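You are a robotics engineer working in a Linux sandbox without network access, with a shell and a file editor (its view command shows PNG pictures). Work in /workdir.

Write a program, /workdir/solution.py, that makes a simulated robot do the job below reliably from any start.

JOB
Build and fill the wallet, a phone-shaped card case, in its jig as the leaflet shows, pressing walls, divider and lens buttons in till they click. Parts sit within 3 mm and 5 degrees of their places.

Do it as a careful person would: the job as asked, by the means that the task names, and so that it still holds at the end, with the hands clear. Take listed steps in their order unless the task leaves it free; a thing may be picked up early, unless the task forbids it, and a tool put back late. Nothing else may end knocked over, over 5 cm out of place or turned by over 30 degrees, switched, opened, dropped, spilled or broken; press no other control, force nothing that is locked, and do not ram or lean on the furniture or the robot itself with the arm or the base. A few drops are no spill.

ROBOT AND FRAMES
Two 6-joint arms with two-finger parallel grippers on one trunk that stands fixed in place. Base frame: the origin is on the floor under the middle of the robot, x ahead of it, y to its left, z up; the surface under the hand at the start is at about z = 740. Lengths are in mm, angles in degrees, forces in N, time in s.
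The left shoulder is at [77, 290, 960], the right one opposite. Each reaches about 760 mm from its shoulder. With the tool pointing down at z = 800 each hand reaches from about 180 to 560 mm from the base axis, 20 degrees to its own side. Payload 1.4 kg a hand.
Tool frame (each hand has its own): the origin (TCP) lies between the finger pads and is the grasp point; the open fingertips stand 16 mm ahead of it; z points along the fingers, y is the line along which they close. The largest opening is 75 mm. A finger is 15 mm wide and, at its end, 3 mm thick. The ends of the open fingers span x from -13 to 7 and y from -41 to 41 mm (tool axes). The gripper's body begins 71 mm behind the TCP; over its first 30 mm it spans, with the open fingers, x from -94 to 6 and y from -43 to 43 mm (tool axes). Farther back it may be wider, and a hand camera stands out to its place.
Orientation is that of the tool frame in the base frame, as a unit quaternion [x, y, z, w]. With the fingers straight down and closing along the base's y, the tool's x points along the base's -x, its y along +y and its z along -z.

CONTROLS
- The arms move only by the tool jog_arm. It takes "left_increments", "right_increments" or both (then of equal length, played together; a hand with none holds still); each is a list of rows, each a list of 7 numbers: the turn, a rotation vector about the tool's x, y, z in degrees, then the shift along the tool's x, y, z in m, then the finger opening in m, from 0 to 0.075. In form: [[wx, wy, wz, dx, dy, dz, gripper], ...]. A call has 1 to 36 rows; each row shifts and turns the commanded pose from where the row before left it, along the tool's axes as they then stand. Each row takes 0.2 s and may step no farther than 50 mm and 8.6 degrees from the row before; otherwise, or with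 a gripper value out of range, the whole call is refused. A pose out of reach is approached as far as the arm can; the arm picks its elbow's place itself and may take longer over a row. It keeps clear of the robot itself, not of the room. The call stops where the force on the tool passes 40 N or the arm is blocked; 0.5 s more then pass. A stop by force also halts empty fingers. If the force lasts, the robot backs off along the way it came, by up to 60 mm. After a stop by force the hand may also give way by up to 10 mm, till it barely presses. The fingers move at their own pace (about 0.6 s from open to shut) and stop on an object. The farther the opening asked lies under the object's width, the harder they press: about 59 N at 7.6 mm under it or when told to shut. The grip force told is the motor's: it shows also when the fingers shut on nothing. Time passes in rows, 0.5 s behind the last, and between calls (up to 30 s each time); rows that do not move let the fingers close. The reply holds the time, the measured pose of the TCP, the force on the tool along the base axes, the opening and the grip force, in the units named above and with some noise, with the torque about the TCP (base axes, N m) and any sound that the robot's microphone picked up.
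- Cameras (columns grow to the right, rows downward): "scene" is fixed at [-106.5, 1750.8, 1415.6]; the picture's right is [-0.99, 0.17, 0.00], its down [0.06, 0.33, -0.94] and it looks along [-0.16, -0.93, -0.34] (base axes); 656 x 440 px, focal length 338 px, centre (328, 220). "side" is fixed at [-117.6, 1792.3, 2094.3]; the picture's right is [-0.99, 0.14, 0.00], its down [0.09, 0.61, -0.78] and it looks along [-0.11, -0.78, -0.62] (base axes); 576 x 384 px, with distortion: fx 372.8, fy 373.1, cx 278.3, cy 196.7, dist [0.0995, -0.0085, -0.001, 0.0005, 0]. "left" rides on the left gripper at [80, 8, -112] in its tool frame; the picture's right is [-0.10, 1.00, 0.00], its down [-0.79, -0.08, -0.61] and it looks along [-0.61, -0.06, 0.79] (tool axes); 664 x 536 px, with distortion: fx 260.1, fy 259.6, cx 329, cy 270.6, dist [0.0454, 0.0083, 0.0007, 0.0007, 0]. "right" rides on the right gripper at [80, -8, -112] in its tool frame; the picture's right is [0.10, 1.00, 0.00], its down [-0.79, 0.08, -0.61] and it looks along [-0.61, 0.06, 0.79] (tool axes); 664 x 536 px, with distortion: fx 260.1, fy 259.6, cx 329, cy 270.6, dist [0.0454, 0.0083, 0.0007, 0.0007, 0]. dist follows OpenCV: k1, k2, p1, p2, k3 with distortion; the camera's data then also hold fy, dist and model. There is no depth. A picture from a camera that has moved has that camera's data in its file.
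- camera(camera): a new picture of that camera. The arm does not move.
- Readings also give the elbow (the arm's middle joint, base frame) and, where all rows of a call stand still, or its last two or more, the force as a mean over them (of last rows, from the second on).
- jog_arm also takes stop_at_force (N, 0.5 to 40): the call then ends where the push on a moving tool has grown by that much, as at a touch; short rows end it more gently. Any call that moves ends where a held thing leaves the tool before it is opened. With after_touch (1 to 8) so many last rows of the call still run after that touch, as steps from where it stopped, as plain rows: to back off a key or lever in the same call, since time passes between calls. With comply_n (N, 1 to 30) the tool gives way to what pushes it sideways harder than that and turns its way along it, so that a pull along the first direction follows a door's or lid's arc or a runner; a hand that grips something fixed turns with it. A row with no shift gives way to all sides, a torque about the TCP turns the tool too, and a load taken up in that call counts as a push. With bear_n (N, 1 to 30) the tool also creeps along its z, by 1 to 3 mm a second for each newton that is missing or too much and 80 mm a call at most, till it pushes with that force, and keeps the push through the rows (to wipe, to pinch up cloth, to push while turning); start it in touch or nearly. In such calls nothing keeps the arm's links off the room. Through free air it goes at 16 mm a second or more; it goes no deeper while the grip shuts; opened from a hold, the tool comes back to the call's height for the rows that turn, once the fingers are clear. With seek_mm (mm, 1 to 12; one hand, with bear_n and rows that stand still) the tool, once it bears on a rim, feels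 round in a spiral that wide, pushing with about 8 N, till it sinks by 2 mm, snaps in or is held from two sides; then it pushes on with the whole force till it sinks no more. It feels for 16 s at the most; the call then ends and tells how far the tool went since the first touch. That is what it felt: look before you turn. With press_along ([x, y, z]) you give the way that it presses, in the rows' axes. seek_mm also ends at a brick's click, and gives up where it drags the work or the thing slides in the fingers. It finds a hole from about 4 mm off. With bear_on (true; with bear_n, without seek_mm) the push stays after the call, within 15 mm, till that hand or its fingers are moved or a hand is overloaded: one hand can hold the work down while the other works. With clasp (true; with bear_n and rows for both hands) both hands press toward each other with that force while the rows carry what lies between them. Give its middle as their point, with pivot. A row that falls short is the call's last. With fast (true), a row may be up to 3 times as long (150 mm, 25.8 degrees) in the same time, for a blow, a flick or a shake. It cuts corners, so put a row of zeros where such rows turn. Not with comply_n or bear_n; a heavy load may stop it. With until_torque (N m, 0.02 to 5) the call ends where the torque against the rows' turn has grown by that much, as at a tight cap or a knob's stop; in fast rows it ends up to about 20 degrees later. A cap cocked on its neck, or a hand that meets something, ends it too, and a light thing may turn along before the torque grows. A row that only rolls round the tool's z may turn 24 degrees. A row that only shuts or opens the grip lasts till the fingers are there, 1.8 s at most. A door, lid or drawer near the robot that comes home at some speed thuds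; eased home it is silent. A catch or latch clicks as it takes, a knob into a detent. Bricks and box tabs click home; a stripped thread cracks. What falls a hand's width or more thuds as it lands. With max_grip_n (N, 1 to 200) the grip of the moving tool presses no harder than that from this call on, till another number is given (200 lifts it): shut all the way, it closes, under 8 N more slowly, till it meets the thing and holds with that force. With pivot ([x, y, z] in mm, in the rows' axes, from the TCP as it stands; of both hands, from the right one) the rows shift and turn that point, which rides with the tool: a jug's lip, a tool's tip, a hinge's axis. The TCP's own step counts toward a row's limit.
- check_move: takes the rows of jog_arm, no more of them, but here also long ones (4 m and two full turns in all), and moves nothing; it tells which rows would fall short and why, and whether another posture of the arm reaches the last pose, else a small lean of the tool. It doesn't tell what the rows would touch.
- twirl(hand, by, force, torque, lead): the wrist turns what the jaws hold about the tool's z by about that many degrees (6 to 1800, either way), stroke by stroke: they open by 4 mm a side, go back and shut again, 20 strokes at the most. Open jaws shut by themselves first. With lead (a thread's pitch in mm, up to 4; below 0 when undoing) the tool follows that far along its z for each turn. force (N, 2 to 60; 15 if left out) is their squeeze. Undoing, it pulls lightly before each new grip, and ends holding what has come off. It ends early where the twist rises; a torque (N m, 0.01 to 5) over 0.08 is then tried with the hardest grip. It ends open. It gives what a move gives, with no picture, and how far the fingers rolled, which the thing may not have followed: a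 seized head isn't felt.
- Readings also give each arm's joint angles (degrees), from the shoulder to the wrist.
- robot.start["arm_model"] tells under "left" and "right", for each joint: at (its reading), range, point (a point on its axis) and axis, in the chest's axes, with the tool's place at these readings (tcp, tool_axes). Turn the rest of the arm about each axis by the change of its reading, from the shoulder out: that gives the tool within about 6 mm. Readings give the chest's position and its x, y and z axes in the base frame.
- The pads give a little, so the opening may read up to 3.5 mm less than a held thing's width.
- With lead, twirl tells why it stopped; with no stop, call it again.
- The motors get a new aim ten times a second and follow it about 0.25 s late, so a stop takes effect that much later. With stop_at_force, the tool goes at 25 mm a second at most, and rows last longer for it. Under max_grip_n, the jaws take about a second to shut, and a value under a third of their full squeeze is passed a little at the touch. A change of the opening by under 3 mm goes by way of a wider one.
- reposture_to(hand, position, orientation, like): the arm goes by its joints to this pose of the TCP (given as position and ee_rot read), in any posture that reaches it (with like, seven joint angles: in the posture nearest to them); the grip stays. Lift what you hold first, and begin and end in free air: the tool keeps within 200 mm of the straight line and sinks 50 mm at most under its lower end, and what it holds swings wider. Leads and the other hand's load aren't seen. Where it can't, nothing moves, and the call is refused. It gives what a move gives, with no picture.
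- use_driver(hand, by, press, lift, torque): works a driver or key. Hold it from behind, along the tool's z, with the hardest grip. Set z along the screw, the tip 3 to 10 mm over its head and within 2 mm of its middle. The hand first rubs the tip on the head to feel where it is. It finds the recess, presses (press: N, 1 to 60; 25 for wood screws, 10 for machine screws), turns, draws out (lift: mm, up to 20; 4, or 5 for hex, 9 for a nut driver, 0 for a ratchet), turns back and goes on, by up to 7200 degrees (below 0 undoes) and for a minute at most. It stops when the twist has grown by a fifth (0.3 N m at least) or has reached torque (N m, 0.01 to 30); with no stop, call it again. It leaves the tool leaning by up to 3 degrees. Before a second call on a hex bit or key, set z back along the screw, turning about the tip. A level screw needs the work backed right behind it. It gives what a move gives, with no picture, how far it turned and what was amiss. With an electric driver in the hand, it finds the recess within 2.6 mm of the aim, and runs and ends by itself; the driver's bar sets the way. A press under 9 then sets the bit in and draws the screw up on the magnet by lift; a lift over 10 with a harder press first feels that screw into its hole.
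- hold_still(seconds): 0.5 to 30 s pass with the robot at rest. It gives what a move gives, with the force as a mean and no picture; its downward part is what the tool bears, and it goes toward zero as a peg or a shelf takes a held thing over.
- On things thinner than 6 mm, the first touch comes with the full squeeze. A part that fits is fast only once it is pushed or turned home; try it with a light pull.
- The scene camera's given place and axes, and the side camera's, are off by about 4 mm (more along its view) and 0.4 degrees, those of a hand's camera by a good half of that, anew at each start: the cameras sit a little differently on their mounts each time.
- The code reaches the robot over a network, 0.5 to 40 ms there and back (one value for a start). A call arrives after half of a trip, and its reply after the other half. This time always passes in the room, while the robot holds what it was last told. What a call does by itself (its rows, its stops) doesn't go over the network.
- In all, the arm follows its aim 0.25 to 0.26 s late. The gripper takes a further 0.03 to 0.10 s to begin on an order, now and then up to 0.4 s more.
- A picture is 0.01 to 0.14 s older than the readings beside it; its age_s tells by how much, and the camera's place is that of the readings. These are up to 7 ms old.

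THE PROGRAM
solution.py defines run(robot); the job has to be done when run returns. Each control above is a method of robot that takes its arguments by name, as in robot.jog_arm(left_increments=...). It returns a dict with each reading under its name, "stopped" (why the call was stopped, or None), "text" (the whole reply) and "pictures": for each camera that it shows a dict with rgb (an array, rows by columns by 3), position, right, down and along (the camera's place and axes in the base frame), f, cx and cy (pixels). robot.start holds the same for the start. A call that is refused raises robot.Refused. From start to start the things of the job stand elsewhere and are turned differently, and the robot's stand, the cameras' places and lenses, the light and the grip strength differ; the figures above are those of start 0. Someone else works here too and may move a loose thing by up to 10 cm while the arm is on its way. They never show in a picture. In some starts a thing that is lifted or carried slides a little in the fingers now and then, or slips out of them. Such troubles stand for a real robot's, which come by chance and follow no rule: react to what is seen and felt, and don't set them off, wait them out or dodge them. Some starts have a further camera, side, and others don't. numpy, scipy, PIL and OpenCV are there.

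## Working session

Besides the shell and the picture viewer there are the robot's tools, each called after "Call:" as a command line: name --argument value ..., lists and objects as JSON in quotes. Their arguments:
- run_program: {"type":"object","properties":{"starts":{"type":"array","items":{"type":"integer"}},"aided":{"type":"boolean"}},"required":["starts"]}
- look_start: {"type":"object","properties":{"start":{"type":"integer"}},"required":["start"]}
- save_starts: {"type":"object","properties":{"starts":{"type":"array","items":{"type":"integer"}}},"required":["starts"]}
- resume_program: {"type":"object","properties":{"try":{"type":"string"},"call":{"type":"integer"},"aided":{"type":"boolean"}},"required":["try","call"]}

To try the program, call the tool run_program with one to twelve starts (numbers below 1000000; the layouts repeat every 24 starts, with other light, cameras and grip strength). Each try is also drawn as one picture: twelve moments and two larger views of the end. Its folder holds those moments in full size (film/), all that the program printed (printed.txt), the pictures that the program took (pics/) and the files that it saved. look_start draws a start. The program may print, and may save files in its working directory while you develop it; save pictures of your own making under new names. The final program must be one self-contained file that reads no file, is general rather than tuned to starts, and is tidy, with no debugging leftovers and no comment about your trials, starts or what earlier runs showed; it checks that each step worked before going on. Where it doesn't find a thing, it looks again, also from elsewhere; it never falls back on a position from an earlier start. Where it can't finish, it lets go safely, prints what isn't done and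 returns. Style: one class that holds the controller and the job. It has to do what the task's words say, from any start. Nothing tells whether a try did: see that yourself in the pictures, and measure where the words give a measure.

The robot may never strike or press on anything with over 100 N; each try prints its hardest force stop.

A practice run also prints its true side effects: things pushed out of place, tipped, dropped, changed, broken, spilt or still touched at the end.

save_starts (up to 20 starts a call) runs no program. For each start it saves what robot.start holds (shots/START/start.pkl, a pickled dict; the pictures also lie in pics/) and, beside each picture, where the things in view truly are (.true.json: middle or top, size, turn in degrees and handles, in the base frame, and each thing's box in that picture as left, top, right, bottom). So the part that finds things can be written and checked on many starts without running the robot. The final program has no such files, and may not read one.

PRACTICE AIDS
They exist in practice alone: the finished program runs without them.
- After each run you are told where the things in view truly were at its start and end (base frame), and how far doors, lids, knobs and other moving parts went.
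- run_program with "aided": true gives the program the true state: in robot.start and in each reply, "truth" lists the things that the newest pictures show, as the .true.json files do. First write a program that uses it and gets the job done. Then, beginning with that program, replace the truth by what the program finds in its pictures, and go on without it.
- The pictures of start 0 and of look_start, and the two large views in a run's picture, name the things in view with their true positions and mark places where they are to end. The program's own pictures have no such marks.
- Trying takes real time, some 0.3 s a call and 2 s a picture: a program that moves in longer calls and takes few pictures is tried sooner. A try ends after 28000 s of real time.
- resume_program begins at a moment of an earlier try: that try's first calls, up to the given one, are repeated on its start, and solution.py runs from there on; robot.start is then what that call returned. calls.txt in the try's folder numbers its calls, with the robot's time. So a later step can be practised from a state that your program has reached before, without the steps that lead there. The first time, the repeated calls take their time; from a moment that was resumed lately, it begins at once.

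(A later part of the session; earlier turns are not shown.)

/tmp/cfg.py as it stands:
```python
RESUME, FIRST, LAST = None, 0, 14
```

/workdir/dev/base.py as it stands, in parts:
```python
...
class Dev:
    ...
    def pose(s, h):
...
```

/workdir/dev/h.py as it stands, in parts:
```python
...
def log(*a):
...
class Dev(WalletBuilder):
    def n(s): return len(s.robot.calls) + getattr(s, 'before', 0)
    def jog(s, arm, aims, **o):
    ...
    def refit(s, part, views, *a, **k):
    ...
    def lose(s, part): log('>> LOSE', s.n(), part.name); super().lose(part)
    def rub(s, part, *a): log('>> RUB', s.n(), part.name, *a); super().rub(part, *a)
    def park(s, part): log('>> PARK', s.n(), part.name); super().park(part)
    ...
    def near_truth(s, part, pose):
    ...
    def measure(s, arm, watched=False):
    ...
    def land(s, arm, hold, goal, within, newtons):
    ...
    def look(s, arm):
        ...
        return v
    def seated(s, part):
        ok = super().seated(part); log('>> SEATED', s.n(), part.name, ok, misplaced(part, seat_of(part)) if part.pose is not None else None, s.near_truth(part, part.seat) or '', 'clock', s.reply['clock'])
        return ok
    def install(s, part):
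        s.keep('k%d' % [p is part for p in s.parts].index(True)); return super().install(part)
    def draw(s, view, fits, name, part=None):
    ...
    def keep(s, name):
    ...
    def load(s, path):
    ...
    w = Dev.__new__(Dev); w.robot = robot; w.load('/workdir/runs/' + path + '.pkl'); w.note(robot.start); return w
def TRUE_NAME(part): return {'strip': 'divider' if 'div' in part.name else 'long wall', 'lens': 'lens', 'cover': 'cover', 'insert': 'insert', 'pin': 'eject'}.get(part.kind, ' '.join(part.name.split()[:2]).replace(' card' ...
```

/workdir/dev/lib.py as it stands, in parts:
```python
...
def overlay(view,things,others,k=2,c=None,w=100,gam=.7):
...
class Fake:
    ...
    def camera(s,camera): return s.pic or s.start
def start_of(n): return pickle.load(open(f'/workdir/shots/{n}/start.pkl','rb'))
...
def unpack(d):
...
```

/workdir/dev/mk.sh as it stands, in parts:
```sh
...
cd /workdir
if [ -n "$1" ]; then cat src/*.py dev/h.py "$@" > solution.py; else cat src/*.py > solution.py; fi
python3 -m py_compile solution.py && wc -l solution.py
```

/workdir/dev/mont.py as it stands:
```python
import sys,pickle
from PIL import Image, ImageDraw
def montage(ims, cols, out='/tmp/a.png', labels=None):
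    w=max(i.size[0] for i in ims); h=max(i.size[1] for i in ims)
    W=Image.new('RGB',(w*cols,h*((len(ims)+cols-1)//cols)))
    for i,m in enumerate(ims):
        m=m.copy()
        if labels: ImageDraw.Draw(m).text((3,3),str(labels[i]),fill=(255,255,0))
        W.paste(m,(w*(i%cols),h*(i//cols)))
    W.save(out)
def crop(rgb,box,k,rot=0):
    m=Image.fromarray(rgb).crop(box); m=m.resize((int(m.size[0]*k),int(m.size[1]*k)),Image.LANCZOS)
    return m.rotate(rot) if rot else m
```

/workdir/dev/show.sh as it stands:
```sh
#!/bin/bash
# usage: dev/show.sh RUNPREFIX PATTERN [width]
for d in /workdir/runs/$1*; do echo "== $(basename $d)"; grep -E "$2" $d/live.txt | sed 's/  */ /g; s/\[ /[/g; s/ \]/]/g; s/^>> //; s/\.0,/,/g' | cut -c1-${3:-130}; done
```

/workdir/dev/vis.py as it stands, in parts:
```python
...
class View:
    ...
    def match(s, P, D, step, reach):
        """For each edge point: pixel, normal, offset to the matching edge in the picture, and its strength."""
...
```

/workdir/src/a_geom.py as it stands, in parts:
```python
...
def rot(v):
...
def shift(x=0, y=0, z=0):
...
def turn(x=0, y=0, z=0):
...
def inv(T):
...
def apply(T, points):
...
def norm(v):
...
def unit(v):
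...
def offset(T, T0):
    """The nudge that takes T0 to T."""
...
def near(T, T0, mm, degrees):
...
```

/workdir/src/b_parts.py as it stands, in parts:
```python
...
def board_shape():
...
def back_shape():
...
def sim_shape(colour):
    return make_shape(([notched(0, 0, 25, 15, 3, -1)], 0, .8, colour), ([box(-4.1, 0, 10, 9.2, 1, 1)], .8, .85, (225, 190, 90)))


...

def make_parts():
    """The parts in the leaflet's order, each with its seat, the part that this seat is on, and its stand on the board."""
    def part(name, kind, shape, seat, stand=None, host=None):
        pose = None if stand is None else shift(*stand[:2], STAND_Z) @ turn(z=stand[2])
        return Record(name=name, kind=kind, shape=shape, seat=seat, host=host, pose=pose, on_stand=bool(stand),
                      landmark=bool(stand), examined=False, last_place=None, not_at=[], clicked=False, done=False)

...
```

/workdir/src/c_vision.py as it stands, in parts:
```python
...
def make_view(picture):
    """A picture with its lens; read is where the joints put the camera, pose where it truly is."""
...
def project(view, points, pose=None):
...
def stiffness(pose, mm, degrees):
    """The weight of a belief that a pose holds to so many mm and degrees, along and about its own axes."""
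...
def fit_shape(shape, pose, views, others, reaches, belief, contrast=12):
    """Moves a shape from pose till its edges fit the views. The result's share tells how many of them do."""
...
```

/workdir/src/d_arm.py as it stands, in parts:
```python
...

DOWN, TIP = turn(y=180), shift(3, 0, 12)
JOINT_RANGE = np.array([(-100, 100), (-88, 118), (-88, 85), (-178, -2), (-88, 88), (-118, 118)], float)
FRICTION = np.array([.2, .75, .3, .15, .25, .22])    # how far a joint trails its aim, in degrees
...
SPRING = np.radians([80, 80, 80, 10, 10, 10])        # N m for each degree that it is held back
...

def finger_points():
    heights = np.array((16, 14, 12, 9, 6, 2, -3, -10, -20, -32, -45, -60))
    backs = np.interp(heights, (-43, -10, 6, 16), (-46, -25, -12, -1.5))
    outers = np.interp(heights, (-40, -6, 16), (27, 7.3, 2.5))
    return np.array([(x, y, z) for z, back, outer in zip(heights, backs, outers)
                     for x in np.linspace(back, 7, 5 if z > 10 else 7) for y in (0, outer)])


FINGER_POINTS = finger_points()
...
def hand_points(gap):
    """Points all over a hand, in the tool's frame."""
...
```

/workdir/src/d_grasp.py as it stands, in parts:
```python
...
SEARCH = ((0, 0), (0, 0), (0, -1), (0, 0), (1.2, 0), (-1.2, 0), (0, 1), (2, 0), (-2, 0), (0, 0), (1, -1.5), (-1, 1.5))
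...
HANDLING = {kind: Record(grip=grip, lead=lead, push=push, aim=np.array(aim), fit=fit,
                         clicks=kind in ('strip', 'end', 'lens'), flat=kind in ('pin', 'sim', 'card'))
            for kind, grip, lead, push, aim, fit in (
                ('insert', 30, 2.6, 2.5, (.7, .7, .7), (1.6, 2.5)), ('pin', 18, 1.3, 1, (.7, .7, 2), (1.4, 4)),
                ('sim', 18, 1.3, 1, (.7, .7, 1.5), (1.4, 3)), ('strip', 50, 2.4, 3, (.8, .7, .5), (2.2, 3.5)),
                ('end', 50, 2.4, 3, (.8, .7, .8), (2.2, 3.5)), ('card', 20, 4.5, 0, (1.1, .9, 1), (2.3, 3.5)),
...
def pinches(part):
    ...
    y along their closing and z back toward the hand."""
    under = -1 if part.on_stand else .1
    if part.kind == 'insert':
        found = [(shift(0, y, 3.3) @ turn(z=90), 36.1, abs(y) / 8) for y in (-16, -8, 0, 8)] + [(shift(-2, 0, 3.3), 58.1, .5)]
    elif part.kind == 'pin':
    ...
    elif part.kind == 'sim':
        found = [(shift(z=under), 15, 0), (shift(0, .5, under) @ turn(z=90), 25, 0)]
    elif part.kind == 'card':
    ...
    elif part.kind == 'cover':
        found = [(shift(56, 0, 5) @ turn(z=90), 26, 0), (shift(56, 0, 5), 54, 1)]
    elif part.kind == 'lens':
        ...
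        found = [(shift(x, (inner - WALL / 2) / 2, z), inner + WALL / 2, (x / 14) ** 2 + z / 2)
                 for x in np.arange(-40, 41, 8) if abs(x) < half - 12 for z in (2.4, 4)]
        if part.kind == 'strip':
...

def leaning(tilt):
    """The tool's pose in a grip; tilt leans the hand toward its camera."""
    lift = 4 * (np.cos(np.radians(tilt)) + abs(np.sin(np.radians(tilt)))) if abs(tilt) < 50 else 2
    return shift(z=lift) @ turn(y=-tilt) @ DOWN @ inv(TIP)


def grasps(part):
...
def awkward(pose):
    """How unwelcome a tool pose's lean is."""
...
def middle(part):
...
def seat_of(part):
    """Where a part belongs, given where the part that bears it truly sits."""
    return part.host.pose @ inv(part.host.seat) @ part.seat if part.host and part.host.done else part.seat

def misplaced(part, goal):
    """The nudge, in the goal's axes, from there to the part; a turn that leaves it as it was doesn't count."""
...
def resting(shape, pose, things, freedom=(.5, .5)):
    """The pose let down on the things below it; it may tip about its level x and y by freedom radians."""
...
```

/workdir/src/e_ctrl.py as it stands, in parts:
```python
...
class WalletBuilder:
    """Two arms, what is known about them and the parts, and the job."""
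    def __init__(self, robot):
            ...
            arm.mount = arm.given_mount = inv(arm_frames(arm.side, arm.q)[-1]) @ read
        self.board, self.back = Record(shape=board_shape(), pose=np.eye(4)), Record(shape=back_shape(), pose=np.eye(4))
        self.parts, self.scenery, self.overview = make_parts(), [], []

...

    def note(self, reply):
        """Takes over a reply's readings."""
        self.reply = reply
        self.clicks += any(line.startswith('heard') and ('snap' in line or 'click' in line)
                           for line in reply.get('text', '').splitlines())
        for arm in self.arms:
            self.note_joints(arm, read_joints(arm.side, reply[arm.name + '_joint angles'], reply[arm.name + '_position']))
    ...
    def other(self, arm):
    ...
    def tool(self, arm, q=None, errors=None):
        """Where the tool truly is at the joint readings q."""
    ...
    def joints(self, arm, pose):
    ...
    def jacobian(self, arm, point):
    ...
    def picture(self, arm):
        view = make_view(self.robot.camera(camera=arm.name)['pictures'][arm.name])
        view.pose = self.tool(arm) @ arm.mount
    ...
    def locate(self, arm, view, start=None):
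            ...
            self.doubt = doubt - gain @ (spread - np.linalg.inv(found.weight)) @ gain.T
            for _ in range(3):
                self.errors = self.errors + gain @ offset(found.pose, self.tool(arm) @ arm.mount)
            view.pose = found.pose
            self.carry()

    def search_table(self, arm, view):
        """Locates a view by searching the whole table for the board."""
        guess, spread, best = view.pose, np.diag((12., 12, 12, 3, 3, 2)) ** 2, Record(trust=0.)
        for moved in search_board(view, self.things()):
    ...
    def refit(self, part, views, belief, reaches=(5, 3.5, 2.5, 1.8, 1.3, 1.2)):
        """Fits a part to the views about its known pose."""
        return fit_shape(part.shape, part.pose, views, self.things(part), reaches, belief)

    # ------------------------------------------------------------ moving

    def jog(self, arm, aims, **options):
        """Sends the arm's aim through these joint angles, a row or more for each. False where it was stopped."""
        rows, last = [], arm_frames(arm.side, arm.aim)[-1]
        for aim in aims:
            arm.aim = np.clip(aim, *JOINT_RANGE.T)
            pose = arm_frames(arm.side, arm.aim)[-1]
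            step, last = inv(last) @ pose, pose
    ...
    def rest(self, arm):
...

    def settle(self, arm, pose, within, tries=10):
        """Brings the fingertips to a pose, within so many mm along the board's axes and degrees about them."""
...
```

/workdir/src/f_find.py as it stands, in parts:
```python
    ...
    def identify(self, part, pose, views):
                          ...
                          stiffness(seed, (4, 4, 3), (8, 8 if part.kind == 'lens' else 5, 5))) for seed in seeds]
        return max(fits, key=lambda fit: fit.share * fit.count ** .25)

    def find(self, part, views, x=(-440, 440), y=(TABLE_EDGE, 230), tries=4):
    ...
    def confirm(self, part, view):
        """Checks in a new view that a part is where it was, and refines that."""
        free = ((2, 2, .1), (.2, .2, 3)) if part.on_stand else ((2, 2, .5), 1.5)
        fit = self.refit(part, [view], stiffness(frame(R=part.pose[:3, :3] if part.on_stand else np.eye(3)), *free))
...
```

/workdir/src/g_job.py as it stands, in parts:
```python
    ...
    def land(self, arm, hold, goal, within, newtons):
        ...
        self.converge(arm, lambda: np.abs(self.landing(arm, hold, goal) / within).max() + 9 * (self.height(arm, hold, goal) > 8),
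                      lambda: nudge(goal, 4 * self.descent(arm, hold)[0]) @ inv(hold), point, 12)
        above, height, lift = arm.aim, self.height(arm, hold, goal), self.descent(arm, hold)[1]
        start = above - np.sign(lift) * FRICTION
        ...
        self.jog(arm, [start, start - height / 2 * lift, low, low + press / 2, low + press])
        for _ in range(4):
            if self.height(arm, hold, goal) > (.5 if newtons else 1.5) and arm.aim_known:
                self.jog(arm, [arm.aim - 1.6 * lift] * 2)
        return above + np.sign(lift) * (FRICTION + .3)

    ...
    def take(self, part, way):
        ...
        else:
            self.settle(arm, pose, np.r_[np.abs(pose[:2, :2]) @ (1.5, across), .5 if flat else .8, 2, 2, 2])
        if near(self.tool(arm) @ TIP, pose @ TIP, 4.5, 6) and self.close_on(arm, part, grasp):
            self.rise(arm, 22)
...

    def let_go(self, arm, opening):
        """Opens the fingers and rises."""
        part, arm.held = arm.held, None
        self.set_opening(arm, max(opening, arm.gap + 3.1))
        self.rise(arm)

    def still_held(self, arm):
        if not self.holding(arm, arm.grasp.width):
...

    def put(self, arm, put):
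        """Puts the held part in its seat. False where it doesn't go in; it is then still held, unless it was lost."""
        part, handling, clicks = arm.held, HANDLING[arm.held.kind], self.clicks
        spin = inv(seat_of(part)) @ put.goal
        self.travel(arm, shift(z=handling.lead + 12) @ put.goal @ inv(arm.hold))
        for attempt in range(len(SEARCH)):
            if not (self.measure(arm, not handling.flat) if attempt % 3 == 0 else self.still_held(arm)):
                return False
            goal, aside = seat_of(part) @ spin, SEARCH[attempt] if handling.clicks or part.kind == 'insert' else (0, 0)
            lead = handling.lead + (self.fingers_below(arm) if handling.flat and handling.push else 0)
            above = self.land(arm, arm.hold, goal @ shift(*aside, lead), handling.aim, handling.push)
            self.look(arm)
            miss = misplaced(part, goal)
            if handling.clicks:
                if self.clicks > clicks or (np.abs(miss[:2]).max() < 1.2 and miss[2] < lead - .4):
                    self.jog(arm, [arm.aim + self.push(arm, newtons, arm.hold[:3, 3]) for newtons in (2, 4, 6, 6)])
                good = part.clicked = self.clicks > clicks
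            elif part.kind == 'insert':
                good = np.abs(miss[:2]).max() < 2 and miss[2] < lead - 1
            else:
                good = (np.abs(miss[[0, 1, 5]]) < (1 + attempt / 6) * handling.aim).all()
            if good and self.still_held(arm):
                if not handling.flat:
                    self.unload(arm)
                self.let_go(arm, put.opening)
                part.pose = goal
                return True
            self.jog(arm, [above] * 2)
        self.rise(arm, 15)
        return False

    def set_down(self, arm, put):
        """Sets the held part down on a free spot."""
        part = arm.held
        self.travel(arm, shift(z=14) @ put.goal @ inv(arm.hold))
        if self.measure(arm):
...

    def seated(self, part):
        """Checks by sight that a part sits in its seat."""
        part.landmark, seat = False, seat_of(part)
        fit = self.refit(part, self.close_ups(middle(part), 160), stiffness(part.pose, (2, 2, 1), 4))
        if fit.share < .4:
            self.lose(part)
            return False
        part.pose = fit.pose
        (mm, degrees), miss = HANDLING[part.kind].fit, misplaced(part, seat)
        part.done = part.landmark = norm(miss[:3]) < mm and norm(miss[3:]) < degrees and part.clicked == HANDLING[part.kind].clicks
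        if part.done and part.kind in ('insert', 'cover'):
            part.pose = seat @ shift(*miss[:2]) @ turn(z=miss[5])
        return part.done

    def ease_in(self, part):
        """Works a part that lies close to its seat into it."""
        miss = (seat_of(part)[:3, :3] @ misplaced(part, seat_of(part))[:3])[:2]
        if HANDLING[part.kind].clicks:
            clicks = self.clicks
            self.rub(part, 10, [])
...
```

```bash
cd /workdir && cat > /tmp/t1.py <<'E'
exec(open('/workdir/dev/lib.py').read())
ims=[]
for f in ['021_start3_0091','021_start3_0134','021_start7_0117','021_start7_0149']:
    D=pickle.load(open(f'cases/{f}.pkl','rb')); w=WalletBuilder(Fake(start_of(3)))
    for p,T in zip(w.parts,D['poses']): p.pose=T
    views=[unpack(v) for v in D['views']]; part=w.parts[D['i']]
    for v in views:
        c=project(v,middle(part)); d=unit(v.pose[:3,3]-middle(part)); print(f,d,norm(v.pose[:3,3]-middle(part)).round(),round(v.trust,2))
        ims.append(overlay(v,[w.parts[0]],w.things(),k=4,c=c,w=42,gam=.9))
montage(ims,4)
E
python3 /tmp/t1.py
```

```text
021_start3_0091 [0.22 0.16 0.96] 157.0 0.74
021_start3_0091 [ 0.28 -0.42  0.86] 160.0 0.77
021_start3_0134 [-0.1  -0.23  0.97] 164.0 0.75
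021_start3_0134 [0.5  0.04 0.87] 161.0 0.68
021_start7_0117 [0.21 0.14 0.97] 156.0 0.69
021_start7_0117 [ 0.27 -0.41  0.87] 160.0 0.71
021_start7_0149 [0.22 0.13 0.97] 157.0 0.68
021_start7_0149 [ 0.02 -0.51  0.86] 160.0 0.65
```

View /tmp/a.png

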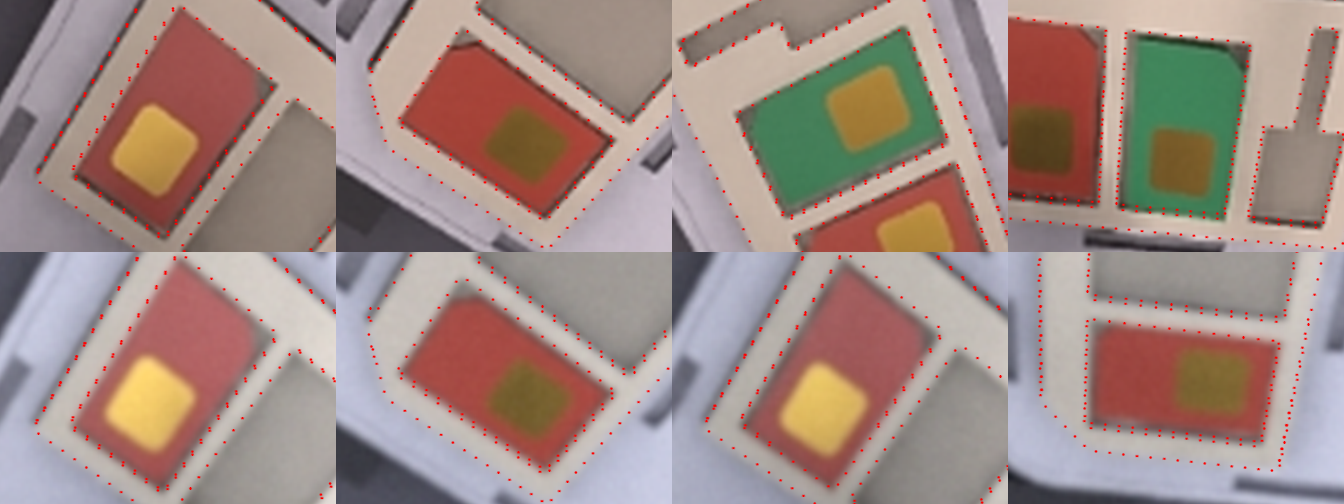

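```bash
cd /workdir && cat > /tmp/ed.py <<'E'
import sys
def sub(f, a, b, n=1):
    p='/workdir/'+f; s=open(p).read()
    assert s.count(a)>=1, ('missing', f, a[:60])
    assert n is None or s.count(a)==n, ('count', s.count(a), f, a[:60])
    open(p,'w').write(s.replace(a,b))
def method(f, name, new):
    """replace a def (function or method) by name"""
    import re
    p='/workdir/'+f; L=open(p).read().split('\n')
    i=[k for k,l in enumerate(L) if re.match(r'\s*def '+name+r'\(',l)]; assert len(i)==1,(name,i); i=i[0]
    ind=len(L[i])-len(L[i].lstrip()); j=i+1
    while j<len(L) and (not L[j].strip() or len(L[j])-len(L[j].lstrip())>ind): j+=1
    while not L[j-1].strip(): j-=1
    new=new.strip('\n').split('\n') if new.strip() else []
    if not new:
        while j<len(L)-1 and not L[j].strip(): j+=1
    L[i:j]=new; open(p,'w').write('\n'.join(L))
E
cp /tmp/ed.py dev/ed.py; cat > /tmp/p1.py <<'E'
exec(open('/workdir/dev/ed.py').read())
sub('src/d_arm.py',"DOWN, TIP = turn(y=180), shift(3, 0, 12)","DOWN, TIP = turn(y=180), shift(2, 0, 12.5)\nPAD, FINGER_END = 7.2, 16.5                          # half a fingertip's width, and its end along the tool's z")
method('src/d_arm.py','finger_points','''
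def finger_points():
    heights = np.array((FINGER_END, 14.5, 12, 9, 6, 2, -3, -10, -20, -32, -45, -60))
    backs = np.interp(heights, (-43, -10, 6, FINGER_END), (-46, -25, -12.5, -PAD))
    outers = np.interp(heights, (-40, -6, FINGER_END), (27, 7.5, 3))
    return np.array([(x, y, z) for z, back, outer in zip(heights, backs, outers)
                     for x in np.linspace(back, PAD, 7) for y in (0, outer)])
''')
method('src/d_grasp.py','leaning','''
def leaning(tilt):
    """The tool's pose in a grip; tilt leans the hand toward its camera. The fingers' lowest corner is level with the grip."""
    x, sin, cos = (PAD - 3) * np.tanh(tilt / 12), np.sin(np.radians(tilt)), np.cos(np.radians(tilt))
    return shift(z=3 * cos + PAD * abs(sin) - x * sin) @ turn(y=-tilt) @ DOWN @ shift(-x, 0, 3 - FINGER_END)
''')
sub('src/d_grasp.py',"under = -1 if part.on_stand else .1","under = -1.3 if part.on_stand else .1")
sub('src/d_grasp.py',"found = [(shift(0, y, 3.3) @ turn(z=90), 36.1, abs(y) / 8) for y in (-16, -8, 0, 8)] + [(shift(-2, 0, 3.3), 58.1, .5)]","found = [(shift(0, y, 2.3) @ turn(z=90), 36.1, abs(y) / 8) for y in (-16, -8, 0, 8)] + [(shift(-2, 0, 2.3), 58.1, .5)]")
sub('src/d_grasp.py',"(shift(0, .5, under) @ turn(z=90), 25, 0)]","(shift(0, .5, under) @ turn(z=90), 25, 4)]")
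sub('src/d_grasp.py',"for z in (2.4, 4)]","for z in (2.2, part.shape.hi[2] / 2 + .1)]")
sub('src/d_grasp.py',"found = [(shift(56, 0, 5) @ turn(z=90), 26, 0), (shift(56, 0, 5), 54, 1)]","found = [(shift(56, 0, 5) @ turn(z=90), 26, 0), (shift(56, 0, 5), 54, 1)]")
sub('src/b_parts.py',"(225, 190, 90))","(170, 135, 55))")
sub('src/b_parts.py','''def make_parts():
    """The parts in the leaflet's order, each with its seat, the part that this seat is on, and its stand on the board."""
    def part(name, kind, shape, seat, stand=None, host=None):''','''def make_parts(back):
    """The parts in the leaflet's order, each with its seat, its stand on the board, and the part that the seat is on."""
    def part(name, kind, shape, seat, stand=None, host=back):''')
sub('src/b_parts.py',"not_at=[], clicked=False, done=False)","not_at=[], done=False)")
sub('src/e_ctrl.py','''        self.board, self.back = Record(shape=board_shape(), pose=np.eye(4)), Record(shape=back_shape(), pose=np.eye(4))
        self.parts, self.scenery, self.overview = make_parts(), [], []''','''        self.board = Record(shape=board_shape(), pose=np.eye(4))
        self.back = Record(name='back', shape=back_shape(), pose=np.eye(4), seat=np.eye(4), done=True)
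        self.parts, self.scenery, self.overview = make_parts(self.back), [], []''')
sub('src/d_grasp.py',"if part.host and part.host.done else","if part.host.done else")
sub('src/e_ctrl.py','''        self.reply = reply
        self.clicks += any(line.startswith('heard') and ('snap' in line or 'click' in line)
                           for line in reply.get('text', '').splitlines())
''','''        self.reply = self.listen(reply)
''')
sub('src/e_ctrl.py','''    def note(self, reply):''','''    def listen(self, reply):
        self.clicks += any(line.startswith('heard') and ('snap' in line or 'click' in line)
                           for line in reply.get('text', '').splitlines())
        return reply

    def note(self, reply):''')
sub('src/e_ctrl.py',"make_view(self.robot.camera(camera=arm.name)['pictures'][arm.name])","make_view(self.listen(self.robot.camera(camera=arm.name))['pictures'][arm.name])")
sub('src/e_ctrl.py',"def settle(self, arm, pose, within, tries=10):","def settle(self, arm, pose, within, tries=24):")
sub('src/e_ctrl.py','''        return fit_shape(part.shape, part.pose, views, self.things(part), reaches, belief)
''','''        return fit_shape(part.shape, part.pose, views, self.things(part), reaches, belief)

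    def follow(self, host, views):
        """Refits a part that bears others. It has some play, and takes them along."""
        fit = self.refit(host, views, stiffness(host.pose, (.6, .6, .02), (1e-3, 1e-3, .3)), (2.5, 1.8, 1.3, 1.2))
        if fit.share > .4:
            moved = fit.pose @ inv(host.pose)
            for thing in [host] + [p for p in self.parts if p.done and (p.host is host or host is self.back)]:
                thing.pose = moved @ thing.pose
''')
sub('src/f_find.py','''        return max(fits, key=lambda fit: fit.share * fit.count ** .25)
''','''        best = max(fits, key=lambda fit: fit.share * fit.count ** .25)
        rested = resting(part.shape, best.pose, others, (0, .1) if part.kind == 'strip' else (.1, .1))
        fit = fit_shape(part.shape, rested, views, others, (2, 1.5, 1.2), stiffness(np.eye(4), (2, 2, .05), (.2, .2, 3)))
        return fit if fit.share > best.share - .1 else best
''')
sub('src/f_find.py',"else ((2, 2, .5), 1.5)","else ((2, 2, .2), (.7, .7, 2))")
sub('src/g_job.py',"point, 12)\n","point, 20)\n")
sub('src/g_job.py','''        for _ in range(4):
            if self.height(arm, hold, goal) > (.5 if newtons else 1.5) and arm.aim_known:
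                self.jog(arm, [arm.aim - 1.6 * lift] * 2)
''','''        heights = [np.inf, np.inf, self.height(arm, hold, goal)]
        while (.6 if newtons else 1.5) < heights[-1] < heights[-3] - .4 and arm.aim_known:
            self.jog(arm, [arm.aim - 1.4 * lift] * 2)
            heights.append(self.height(arm, hold, goal))
''')
sub('src/g_job.py','''            self.settle(arm, pose, np.r_[np.abs(pose[:2, :2]) @ (1.5, across), .5 if flat else .8, 2, 2, 2])
        if near(self.tool(arm) @ TIP, pose @ TIP, 4.5, 6) and self.close_on(arm, part, grasp):''','''            self.settle(arm, pose, np.r_[np.abs(pose[:2, :2]) @ (1.5, across), .6, 2, 2, 2])
        miss = offset(self.tool(arm) @ TIP, pose @ TIP)
        if norm(miss[:3]) < 4.5 and miss[2] < 1.1 and norm(miss[3:]) < 6 and self.close_on(arm, part, grasp):''')
method('src/g_job.py','let_go','''
    def let_go(self, arm, opening):
        """Opens the fingers, a little at least, and rises."""
        arm.held = None
        self.set_opening(arm, max(opening, arm.gap + 3.1))
        self.rise(arm)
''')
method('src/g_job.py','put','''
    def put(self, arm, put):
        """Puts the held part in its seat. False where it doesn't go in; it is then still held, unless it was lost."""
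        part, handling, clicks = arm.held, HANDLING[arm.held.kind], self.clicks
        spin = inv(seat_of(part)) @ put.goal
        self.travel(arm, shift(z=handling.lead + 12) @ put.goal @ inv(arm.hold))
        for attempt, aside in enumerate(SEARCH):
            if not (self.measure(arm, not handling.flat) if attempt % 4 == 0 else self.still_held(arm)):
                return False
            if attempt == 0:
                self.follow(part.host, [self.look(arm)])
            aside = aside if handling.clicks or part.kind == 'insert' else (0, 0)
            lead = handling.lead + (self.fingers_below(arm) if handling.flat and handling.push else 0)
            above = self.land(arm, arm.hold, seat_of(part) @ spin @ shift(*aside, lead), handling.aim, handling.push)
            if self.clicks == clicks:
                self.follow(part.host, [self.look(arm)])
            miss = misplaced(part, seat_of(part))
            if handling.clicks:
                if self.clicks > clicks or (np.abs(miss[:2]).max() < 1.2 and miss[2] < lead - .4):
                    self.jog(arm, [arm.aim + self.push(arm, newtons, arm.hold[:3, 3]) for newtons in (2, 4, 6, 6)])
                good = self.clicks > clicks
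            elif part.kind == 'insert':
                good = np.abs(miss[:2]).max() < 2 and miss[2] < lead - 1
            else:
                good = (np.abs(miss[[0, 1, 5]]) < (.7 + attempt / 10) * handling.aim).all()
            if good and self.still_held(arm):
                if handling.push:
                    self.unload(arm)
                self.let_go(arm, 0 if handling.flat else put.opening)
                part.pose = seat_of(part) @ spin
                return True
            self.jog(arm, [above] * 2)
        self.rise(arm, 15)
        return False
''')
method('src/g_job.py','rub','''
    def rub(self, part, stroke):
        """Presses lightly on a part with shut fingertips and draws it by a stroke (x, y)."""
        top, options = apply(part.pose, (56 if part.kind == 'cover' else 0, 0, part.shape.hi[2])), []
        for arm, angle, tilt in itertools.product(self.arms, range(0, 360, 30), (-15, 15, 25, 35)):
            grip = leaning(tilt) @ shift(PAD * np.sign(tilt), 0, FINGER_END)
            pose = shift(*top - grip[:3, 3] @ rot((0, 0, -angle))) @ turn(z=angle) @ leaning(tilt)
            cost = awkward(pose) + self.strain(arm, pose) + np.abs(self.joints(arm, pose) - arm.q).max() / 40
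            options.append((cost + (self.room(apply(pose, hand_points(0)), self.things(part)) < .3) * 20, arm, pose))
        _, arm, pose = min(options, key=lambda option: option[0])
        arm.opening, tips = 0., inv(pose) @ shift(*top)
        self.rest(self.other(arm))
        self.travel(arm, shift(z=10) @ pose)
        self.look(arm)
        self.land(arm, tips, shift(*top), (1.2, 1.2, 5), 1.5)
        J = self.jacobian(arm, tips[:3, 3])
        move = np.linalg.solve(J, np.r_[stroke, 0, 0, 0, 0])
        move += np.degrees(unit(stroke) @ J[:2]) * 1.5 / 1000 / SPRING + np.tanh(move / .05) * FRICTION
        self.jog(arm, [arm.aim + share * move for share in (.4, .6, .8, 1, 1)])
        self.unload(arm)
        self.rise(arm)
''')
method('src/g_job.py','seated','''
    def sight(self, part):
        """How far a part that was let go is off its seat; None where it isn't near."""
        part.landmark, views = False, self.close_ups(middle(part), 160)
        self.follow(part.host, views)
        free = ((2, 2, .3), (1, 1, 3)) if part.kind in ('sim', 'pin') else ((2, 2, 1), 3)
        fit = self.refit(part, views, stiffness(part.pose, *free))
        if fit.share < .4:
            self.lose(part)
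            return None
        part.pose = fit.pose
        return misplaced(part, seat_of(part))
''')
method('src/g_job.py','ease_in','''
    def seated(self, part):
        """Checks by sight that a loose-fitting part sits in its seat, and draws it there if need be. A sim or the pin
        may lie with an edge on its pocket's rim; it is surely in once it has been seen at or past the middle."""
        (mm, degrees), pocket, last = HANDLING[part.kind].fit, part.kind in ('sim', 'pin'), np.zeros(6)
        for attempt in range(5):
            miss = self.sight(part)
            if miss is None or norm(miss[:3]) > 9:
                return False
            sits = norm(miss[:3]) < mm and norm(miss[3:]) < degrees
            sure = abs(miss[1]) + .2 * abs(miss[5]) < .45 and abs(miss[0]) < .7 or miss[1] * last[1] < 0 and abs(miss[1]) < 1
            if sits and (sure or not pocket or attempt > 2):
                part.pose = seat_of(part) @ shift(*miss[:2]) @ turn(z=miss[5])
                return True
            if attempt < 4:
                away, last = seat_of(part)[:2, :2] @ (miss[:2] * (.6 if pocket else 1, 1)), miss
                self.rub(part, -away - unit(away) * (2 if pocket else .5))
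        return False
''')
sub('src/g_job.py','''                    for _ in range(3):
                        if self.seated(part):
                            return True
                        if part.pose is not None:
                            self.ease_in(part)
                    if part.clicked:
                        return False
''','''                    part.done = part.landmark = HANDLING[part.kind].clicks or self.seated(part)
                    if part.done:
                        return True
''')
sub('dev/h.py',"def rub(s, part, *a)","""def sight(s, part):
        m = super().sight(part); log('>> sight', s.n(), m, s.near_truth(part, part.seat) or ''); return m
    def follow(s, host, views):
        p = host.pose; super().follow(host, views); log('>> follow', s.n(), host.name, misplaced_(host.pose, host.seat))
    def rub(s, part, *a)""")
sub('dev/h.py',"    def seated(s, part):\n        ok = super().seated(part); log('>> SEATED', s.n(), part.name, ok, misplaced(part, seat_of(part)) if part.pose is not None else None, s.near_truth(part, part.seat) or '', 'clock', s.reply['clock'])\n        return ok\n","")
sub('dev/h.py',"s.keep('k%d' % [p is part for p in s.parts].index(True)); return super().install(part)","s.keep('k%d' % [p is part for p in s.parts].index(True)); ok = super().install(part)\n        log('>> DONE' if ok else '>> FAILED', s.n(), part.name, s.near_truth(part, part.seat) or '', 'clock', s.reply['clock']); return ok")
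sub('dev/h.py',"def TRUE_NAME","def misplaced_(a, b): return offset(inv(b) @ a, np.eye(4))[[0, 1, 5]]\ndef TRUE_NAME")
E
python3 /tmp/p1.py && grep -n "make_parts\|clicked" src/*.py dev/truthy.py dev/lib.py; dev/mk.sh dev/full.py /tmp/cfg.py; python3 dev/planall.py "[3,7]" 2>&1 | cut -c1-150
```

```text
src/b_parts.py:85:def make_parts(back):
src/e_ctrl.py:21:        self.parts, self.scenery, self.overview = make_parts(self.back), [], []
1934 solution.py
3 [375 -45] r9 r7 r7 r5 l12 r5 l5 l5 r10 r7 r7 r3 r2 r3 8s
7 [475 -45] r18 r9 r8 r6 l14 r10 r6 l7 (8:14)r9 r9 r9 r5 r9 r6 11s
```

Call:
run_program --starts '[3,7]' --aided true

```text
start 3: the program ran to its end; ended at 412 s after 232 calls; force stops 0; side effects: none; picture: runs/024_start3/film.png
truly, at the start (base frame, mm): sim pocket insert middle [459.0, -45.0, 759.0], turned 0.0 degrees; red sim card middle [287.0, 10.0, 756.0], turned -90.0 degrees; green sim card middle [287.0, -45.0, 756.0], turned -90.0 degrees; orange eject pin middle [287.0, -103.0, 757.0], turned -90.0 degrees; yellow travel card middle [283.0, -295.0, 756.0], turned -90.0 degrees; purple travel card middle [363.0, -295.0, 756.0], turned -90.0 degrees; blue wallet cover middle [455.0, -248.0, 761.0], turned -90.0 degrees; long wall strip middle [229.0, 49.0, 751.0], turned -175.0 degrees; long wall strip middle [407.0, 278.0, 751.0], turned -54.0 degrees; white end wall middle [465.0, 31.0, 753.0], turned -130.0 degrees; grey end wall middle [229.0, -92.0, 748.0], turned -51.0 degrees; divider strip middle [479.0, 261.0, 753.0], turned 159.0 degrees; black lens button middle [217.0, -207.0, 745.0], turned 160.0 degrees; black lens button middle [347.0, -410.0, 745.0], turned -74.0 degrees; slotted wallet back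 middle [375.0, -45.0, 751.0], turned -90.0 degrees; wallet parts board middle [375.0, -45.0, 748.0], turned -90.0 degrees
truly, at the end (base frame, mm): sim pocket insert middle [375.0, -99.0, 754.0], turned -90.0 degrees; red sim card middle [392.0, -98.0, 756.0], turned -90.0 degrees; green sim card middle [287.0, -45.0, 756.0], turned -90.0 degrees; orange eject pin middle [287.0, -102.0, 757.0], turned -90.0 degrees; yellow travel card middle [283.0, -295.0, 756.0], turned -90.0 degrees; purple travel card middle [363.0, -295.0, 756.0], turned -90.0 degrees; blue wallet cover middle [455.0, -248.0, 761.0], turned -90.0 degrees; long wall strip middle [228.0, 49.0, 751.0], turned -175.0 degrees; long wall strip middle [407.0, 278.0, 751.0], turned -54.0 degrees; white end wall middle [465.0, 30.0, 753.0], turned -130.0 degrees; grey end wall middle [229.0, -92.0, 748.0], turned -50.0 degrees; divider strip middle [479.0, 261.0, 753.0], turned 159.0 degrees; black lens button middle [217.0, -207.0, 745.0], turned 160.0 degrees; black lens button middle [347.0, -410.0, 745.0], turned -74.0 degrees; wallet parts board middle [375.0, -45.0, 748.0], turned -90.0 degrees; slotted wallet back middle [375.0, -45.0, 751.0], turned -90.0 degrees
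Not done: red sim, green sim, eject pin, divider, far long wall, near long wall, grey end wall, white end wall, yellow card, purple card, cover, far lens, near lens
calls 232 real 373 s in calls 286 s

start 7: the program ran to its end; ended at 1439 s after 764 calls; force stops 0; side effects: none; picture: runs/024_start7/film.png
truly, at the start (base frame, mm): sim pocket insert middle [559.0, -45.0, 759.0], turned 0.0 degrees; red sim card middle [387.0, 10.0, 756.0], turned -90.0 degrees; green sim card middle [387.0, -45.0, 756.0], turned -90.0 degrees; orange eject pin middle [387.0, -103.0, 757.0], turned -90.0 degrees; yellow travel card middle [383.0, -295.0, 756.0], turned -90.0 degrees; purple travel card middle [463.0, -295.0, 756.0], turned -90.0 degrees; blue wallet cover middle [555.0, -248.0, 761.0], turned -90.0 degrees; long wall strip middle [487.0, 46.0, 756.0], turned -170.0 degrees; long wall strip middle [363.0, 57.0, 753.0], turned -171.0 degrees; white end wall middle [533.0, 245.0, 753.0], turned 94.0 degrees; grey end wall middle [468.0, 156.0, 757.0], turned -118.0 degrees; divider strip middle [443.0, 261.0, 753.0], turned -90.0 degrees; black lens button middle [637.0, -338.0, 745.0], turned -137.0 degrees; black lens button middle [398.0, 101.0, 754.0], turned 147.0 degrees; slotted wallet back middle [475.0, -45.0, 751.0], turned -90.0 degrees; wallet parts board middle [475.0, -45.0, 748.0], turned -90.0 degrees
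truly, at the end (base frame, mm): sim pocket insert middle [476.0, -99.0, 754.0], turned -90.0 degrees; red sim card middle [493.0, -98.0, 756.0], turned -90.0 degrees; green sim card middle [475.0, -98.0, 756.0], turned -89.0 degrees; orange eject pin middle [457.0, -99.0, 757.0], turned -90.0 degrees; yellow travel card middle [476.0, -28.0, 754.0], turned -90.0 degrees; purple travel card middle [472.0, -27.0, 755.0], turned -90.0 degrees; blue wallet cover middle [555.0, -248.0, 761.0], turned -90.0 degrees; long wall strip middle [433.0, -45.0, 753.0], turned 90.0 degrees; long wall strip middle [510.0, -45.0, 756.0], turned -90.0 degrees; white end wall middle [476.0, -113.0, 756.0], turned -90.0 degrees; grey end wall middle [476.0, 22.0, 756.0], turned -90.0 degrees; divider strip middle [476.0, -76.0, 755.0], turned -90.0 degrees; black lens button middle [637.0, -338.0, 745.0], turned -137.0 degrees; black lens button middle [398.0, 101.0, 754.0], turned 147.0 degrees; wallet parts board middle [475.0, -45.0, 748.0], turned -90.0 degrees; slotted wallet back middle [476.0, -45.0, 751.0], turned -90.0 degrees
Not done: purple card, cover, far lens, near lens
calls 764 real 1217 s in calls 997 s
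```

```bash
cd /workdir && dev/show.sh 024 'TAKE|took.*False|  at |sight|DONE|FAIL|RUB|LOSE|PARK|ASIDE|HAND|Error' 120
```

```text
== 024_start3
TAKE 36 insert right cost 9.3 open 49 45 grip [0. 0. 2.3] tilt 8 
at [0. 0.33 -1.08 0.05 -0.02 -0.01]
sight 70 [0.19 0.15 0.19 -0.27 -0.42 -0.04] ([375, -99, 754.0], -90, 0)
DONE 70 insert ([375, -99, 754.0], -90, 0) clock 164.7
TAKE 70 red sim right cost 7.3 open 28 24 grip [0. 0. -1.3] tilt 0 
at [-0.81 -0.15 -1.36 -0.12 0.06 0.13]
at [0.93 -2. -1.36 -0.22 -0.15 0.1]
at [1. -1.46 -1.34 -0.19 -0.07 -0.01]
at [0.46 0.26 -0.8 0.1 -0.01 -0.1]
sight 123 [1.94 0.66 0.11 -0.11 -0.16 0.48] ([393, -100, 757.0], -90, 4)
RUB 123 red sim [-2.91 -1.64]
sight 135 [1.99 0.59 0.28 -0.33 -0.33 0.96] ([392, -100, 757.0], -90, 4)
RUB 135 red sim [-2.99 -1.48]
sight 148 [1.96 0.54 0.31 -0.45 -0.54 0.78] ([392, -99, 757.0], -90, 4)
RUB 148 red sim [-3. -1.36]
sight 161 [2.07 0.29 0.39 -0.4 -0.65 0.44] ([392, -99, 757.0], -90, 4)
RUB 161 red sim [-3.2 -0.73]
sight 174 [2.09 0.5 0.52 -0.6 -0.77 0.55] ([392, -99, 757.0], -90, 4)
TAKE 178 red sim right cost 3.8 open 28 24 grip [0. 0. 0.1] tilt 8 
took 193 False gap 28.2 
TAKE 197 red sim right cost 6.6 open 28 24 grip [0. 0. 0.1] tilt 8 
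took 212 False gap 27.9 
TAKE 216 red sim right cost 4.1 open 28 24 grip [0. 0. 0.1] tilt 0 
took 227 False gap 27.9 
PARK 231 red sim
PARK 231 red sim
PARK 231 red sim
PARK 231 red sim
PARK 231 red sim
PARK 231 red sim
FAILED 231 red sim ([392, -98, 756.0], -90, 0) clock 396.2
== 024_start7
TAKE 36 insert right cost 17.0 open 49 45 grip [0. 0. 2.3] tilt 30 
at [0.8 -0.91 -0.9 -0.27 -0.1 -0.03]
at [0.44 -0.68 -1.57 -0.21 0.02 0.03]
sight 82 [0.34 -0.1 0.18 0.08 -0.15 0.08] ([474, -99, 754.0], -90, 0)
DONE 82 insert ([474, -99, 754.0], -90, 0) clock 180.5
TAKE 82 red sim right cost 8.9 open 28 24 grip [0. 0. -1.3] tilt 8 
LOSE 95 red sim
TAKE 106 red sim right cost 12.2 open 38 34 grip [0. 0.5 0.1] tilt 15 
at [-0.79 -4.76 18.09 -0.68 -0.59 -90.14]
at [0.36 -0.58 -0.42 -0.06 0.09 0.03]
sight 134 [0.48 -1.48 0.02 -0.23 0.11 -0.35] ([490, -98, 757.0], -90, 6)
RUB 134 red sim [-0.65 3.45]
sight 146 [0.6 -1.34 0.07 -0.69 0.22 -0.11] ([490, -98, 757.0], -90, 6)
RUB 146 red sim [-0.85 3.28]
sight 158 [0.52 -1.54 0.08 -0.9 0.32 -0.1] ([490, -98, 757.0], -90, 6)
RUB 158 red sim [-0.68 3.51]
sight 171 [0.63 -1.45 0.05 -1.27 0.51 -0.38] ([491, -98, 757.0], -90, 6)
RUB 171 red sim [-0.85 3.39]
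sight 184 [0.48 -1.52 0.05 -1.45 0.59 -0.29] ([491, -98, 757.0], -90, 6)
TAKE 188 red sim right cost 9.5 open 28 24 grip [0. 0. 0.1] tilt 8 
took 199 False gap 27.9 
TAKE 203 red sim right cost 12.4 open 38 34 grip [0. 0.5 0.1] tilt 30 
at [-7.74 -2.01 18.5 -0.68 -0.26 -90.16]
at [0. -1.17 -0.33 -0.32 -0.07 0.05]
at [0.86 -2.07 1.05 -0.41 -0.13 -0.08]
at [0.34 -0.12 -0.41 -0.02 -0.11 -0.08]
sight 242 [-0.79 0.32 0.29 0.04 0.5 -0.27] ([492, -96, 757.0], -90, 3)
RUB 242 red sim [2.14 -1.43]
sight 254 [0.68 -0.5 0.31 -0.18 0.48 0.09] ([490, -98, 756.0], -90, 0)
DONE 254 red sim ([490, -98, 756.0], -90, 0) clock 500.9
TAKE 254 green sim right cost 8.4 open 28 24 grip [0. 0. -1.3] tilt 8 
at [-0.21 -0.01 -0.29 0.12 0.23 -0.18]
sight 280 [-0.17 0.32 0.14 0.22 0.13 2.24] ([472, -97, 756.0], -90, 0)
RUB 280 green sim [0.71 -2.22]
sight 294 [0.35 -0.49 0.11 0.21 0.11 0.37] ([471, -97, 756.0], -90, 0)
DONE 294 green sim ([471, -97, 756.0], -90, 0) clock 572.2
TAKE 294 eject pin right cost 5.7 open 23 19 grip [0. 0. -0.65] tilt 8 
at [0.11 0.33 -0.33 0.23 0.1 -0.04]
sight 318 [0.15 0.06 -0.11 -0.15 0.36 -0.01] ([455, -98, 757.0], -90, 0)
DONE 318 eject pin ([455, -98, 757.0], -90, 0) clock 604.5
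TAKE 323 divider left cost 14.0 open 17 13 grip [0. 0. 2.2] tilt 30 
at [-0.36 0.5 -1.41 -0.02 0.18 -0.15]
DONE 358 divider ([474, -76, 755.0], -90, 0) clock 673.9
TAKE 363 far long wall right cost 7.8 open 17 13 grip [0. 0. 2.2] tilt 15 
at [0.94 -1.33 2.17 -0.56 -0.42 0.16]
at [-0.4 -4.78 0.01 -0.27 -0.92 -0.74]
at [0.19 0.4 0.74 0.01 -0.07 -0.06]
at [1.18 -0.94 2.54 -0.25 -0.16 0.11]
DONE 447 far long wall ([509, -45, 756.0], -90, 0) clock 809.9
TAKE 454 near long wall left cost 7.6 open 17 13 grip [-8. 0. 2.2] tilt 15 
DONE 481 near long wall ([440, -45, 756.0], 90, 0) clock 876.7
TAKE 486 grey end wall left cost 6.8 open 30 26 grip [0. 6.05 2.2] tilt 15 
at [-1.87 2.15 4.75 0.65 0.42 -0.14]
at [-1.6 1.97 4.84 0.77 0.56 -0.03]
DONE 524 grey end wall ([475, 22, 756.0], -90, 0) clock 936.4
PARK 529 white end wall
TAKE 529 white end wall left cost 14.4 open 17 13 grip [0. 0. 2.2] tilt 15 
TAKE 552 white end wall right cost 8.4 open 17 13 grip [0. 0. 4.] tilt 8 
DONE 587 white end wall ([474, -112, 756.0], -90, 0) clock 1069.5
TAKE 587 yellow card right cost 8.8 open 67 57 grip [0. 0. -1.3] tilt 8 
LOSE 601 yellow card
TAKE 611 yellow card right cost 8.7 open 67 57 grip [0. 0. 0.1] tilt 8 
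at [-0.04 2.08 22.41 0.09 2.18 -179.91]
at [0.28 -0.06 1.02 -0.04 -0.09 -0.13]
sight 639 [-1.37 -2.59 -0.2 0.1 -0.66 -0.08] ([473, -27, 754.0], -90, 0)
RUB 639 yellow card [1.61 3.03]
sight 651 [-0.64 -0.43 -0.35 0.39 -0.26 -0.39] ([475, -27, 754.0], -90, 0)
DONE 651 yellow card ([475, -27, 754.0], -90, 0) clock 1176.5
TAKE 651 purple card right cost 9.2 open 67 57 grip [0. 0. -1.3] tilt 8 
at [0.68 -1.33 -0.91 -0.24 0.1 0.01]
at [0.03 -0.58 0.6 0.04 0.04 -0.21]
sight 689 [-0.23 3.85 0.13 0.62 -0.16 -0.63] ([479, -28, 755.0], -91, 0)
RUB 689 purple card [0.24 -4.35]
sight 702 [0.91 3.89 0.23 0.23 0.17 -0.58] ([476, -28, 755.0], -91, 0)
RUB 702 purple card [-1.03 -4.38]
sight 714 [0.83 3.92 0.21 0.08 0.17 -0.48] ([473, -27, 755.0], -91, 0)
RUB 714 purple card [-0.94 -4.41]
sight 726 [0.63 3.87 0.2 -0.12 0.09 -0.45] ([470, -25, 755.0], -91, 0)
RUB 726 purple card [-0.73 -4.36]
sight 739 [1.32 5.13 0.08 -0.82 0.1 -0.42] ([469, -25, 755.0], -91, 0)
TAKE 744 purple card right cost 11.4 open 67 57 grip [0. 0. 0.1] tilt 15 
took 758 False gap 70.5 
PARK 763 purple card
PARK 763 purple card
PARK 763 purple card
PARK 763 purple card
PARK 763 purple card
PARK 763 purple card
PARK 763 purple card
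PARK 763 purple card
FAILED 763 purple card ([472, -27, 755.0], -90, 0) clock 1412.4
```

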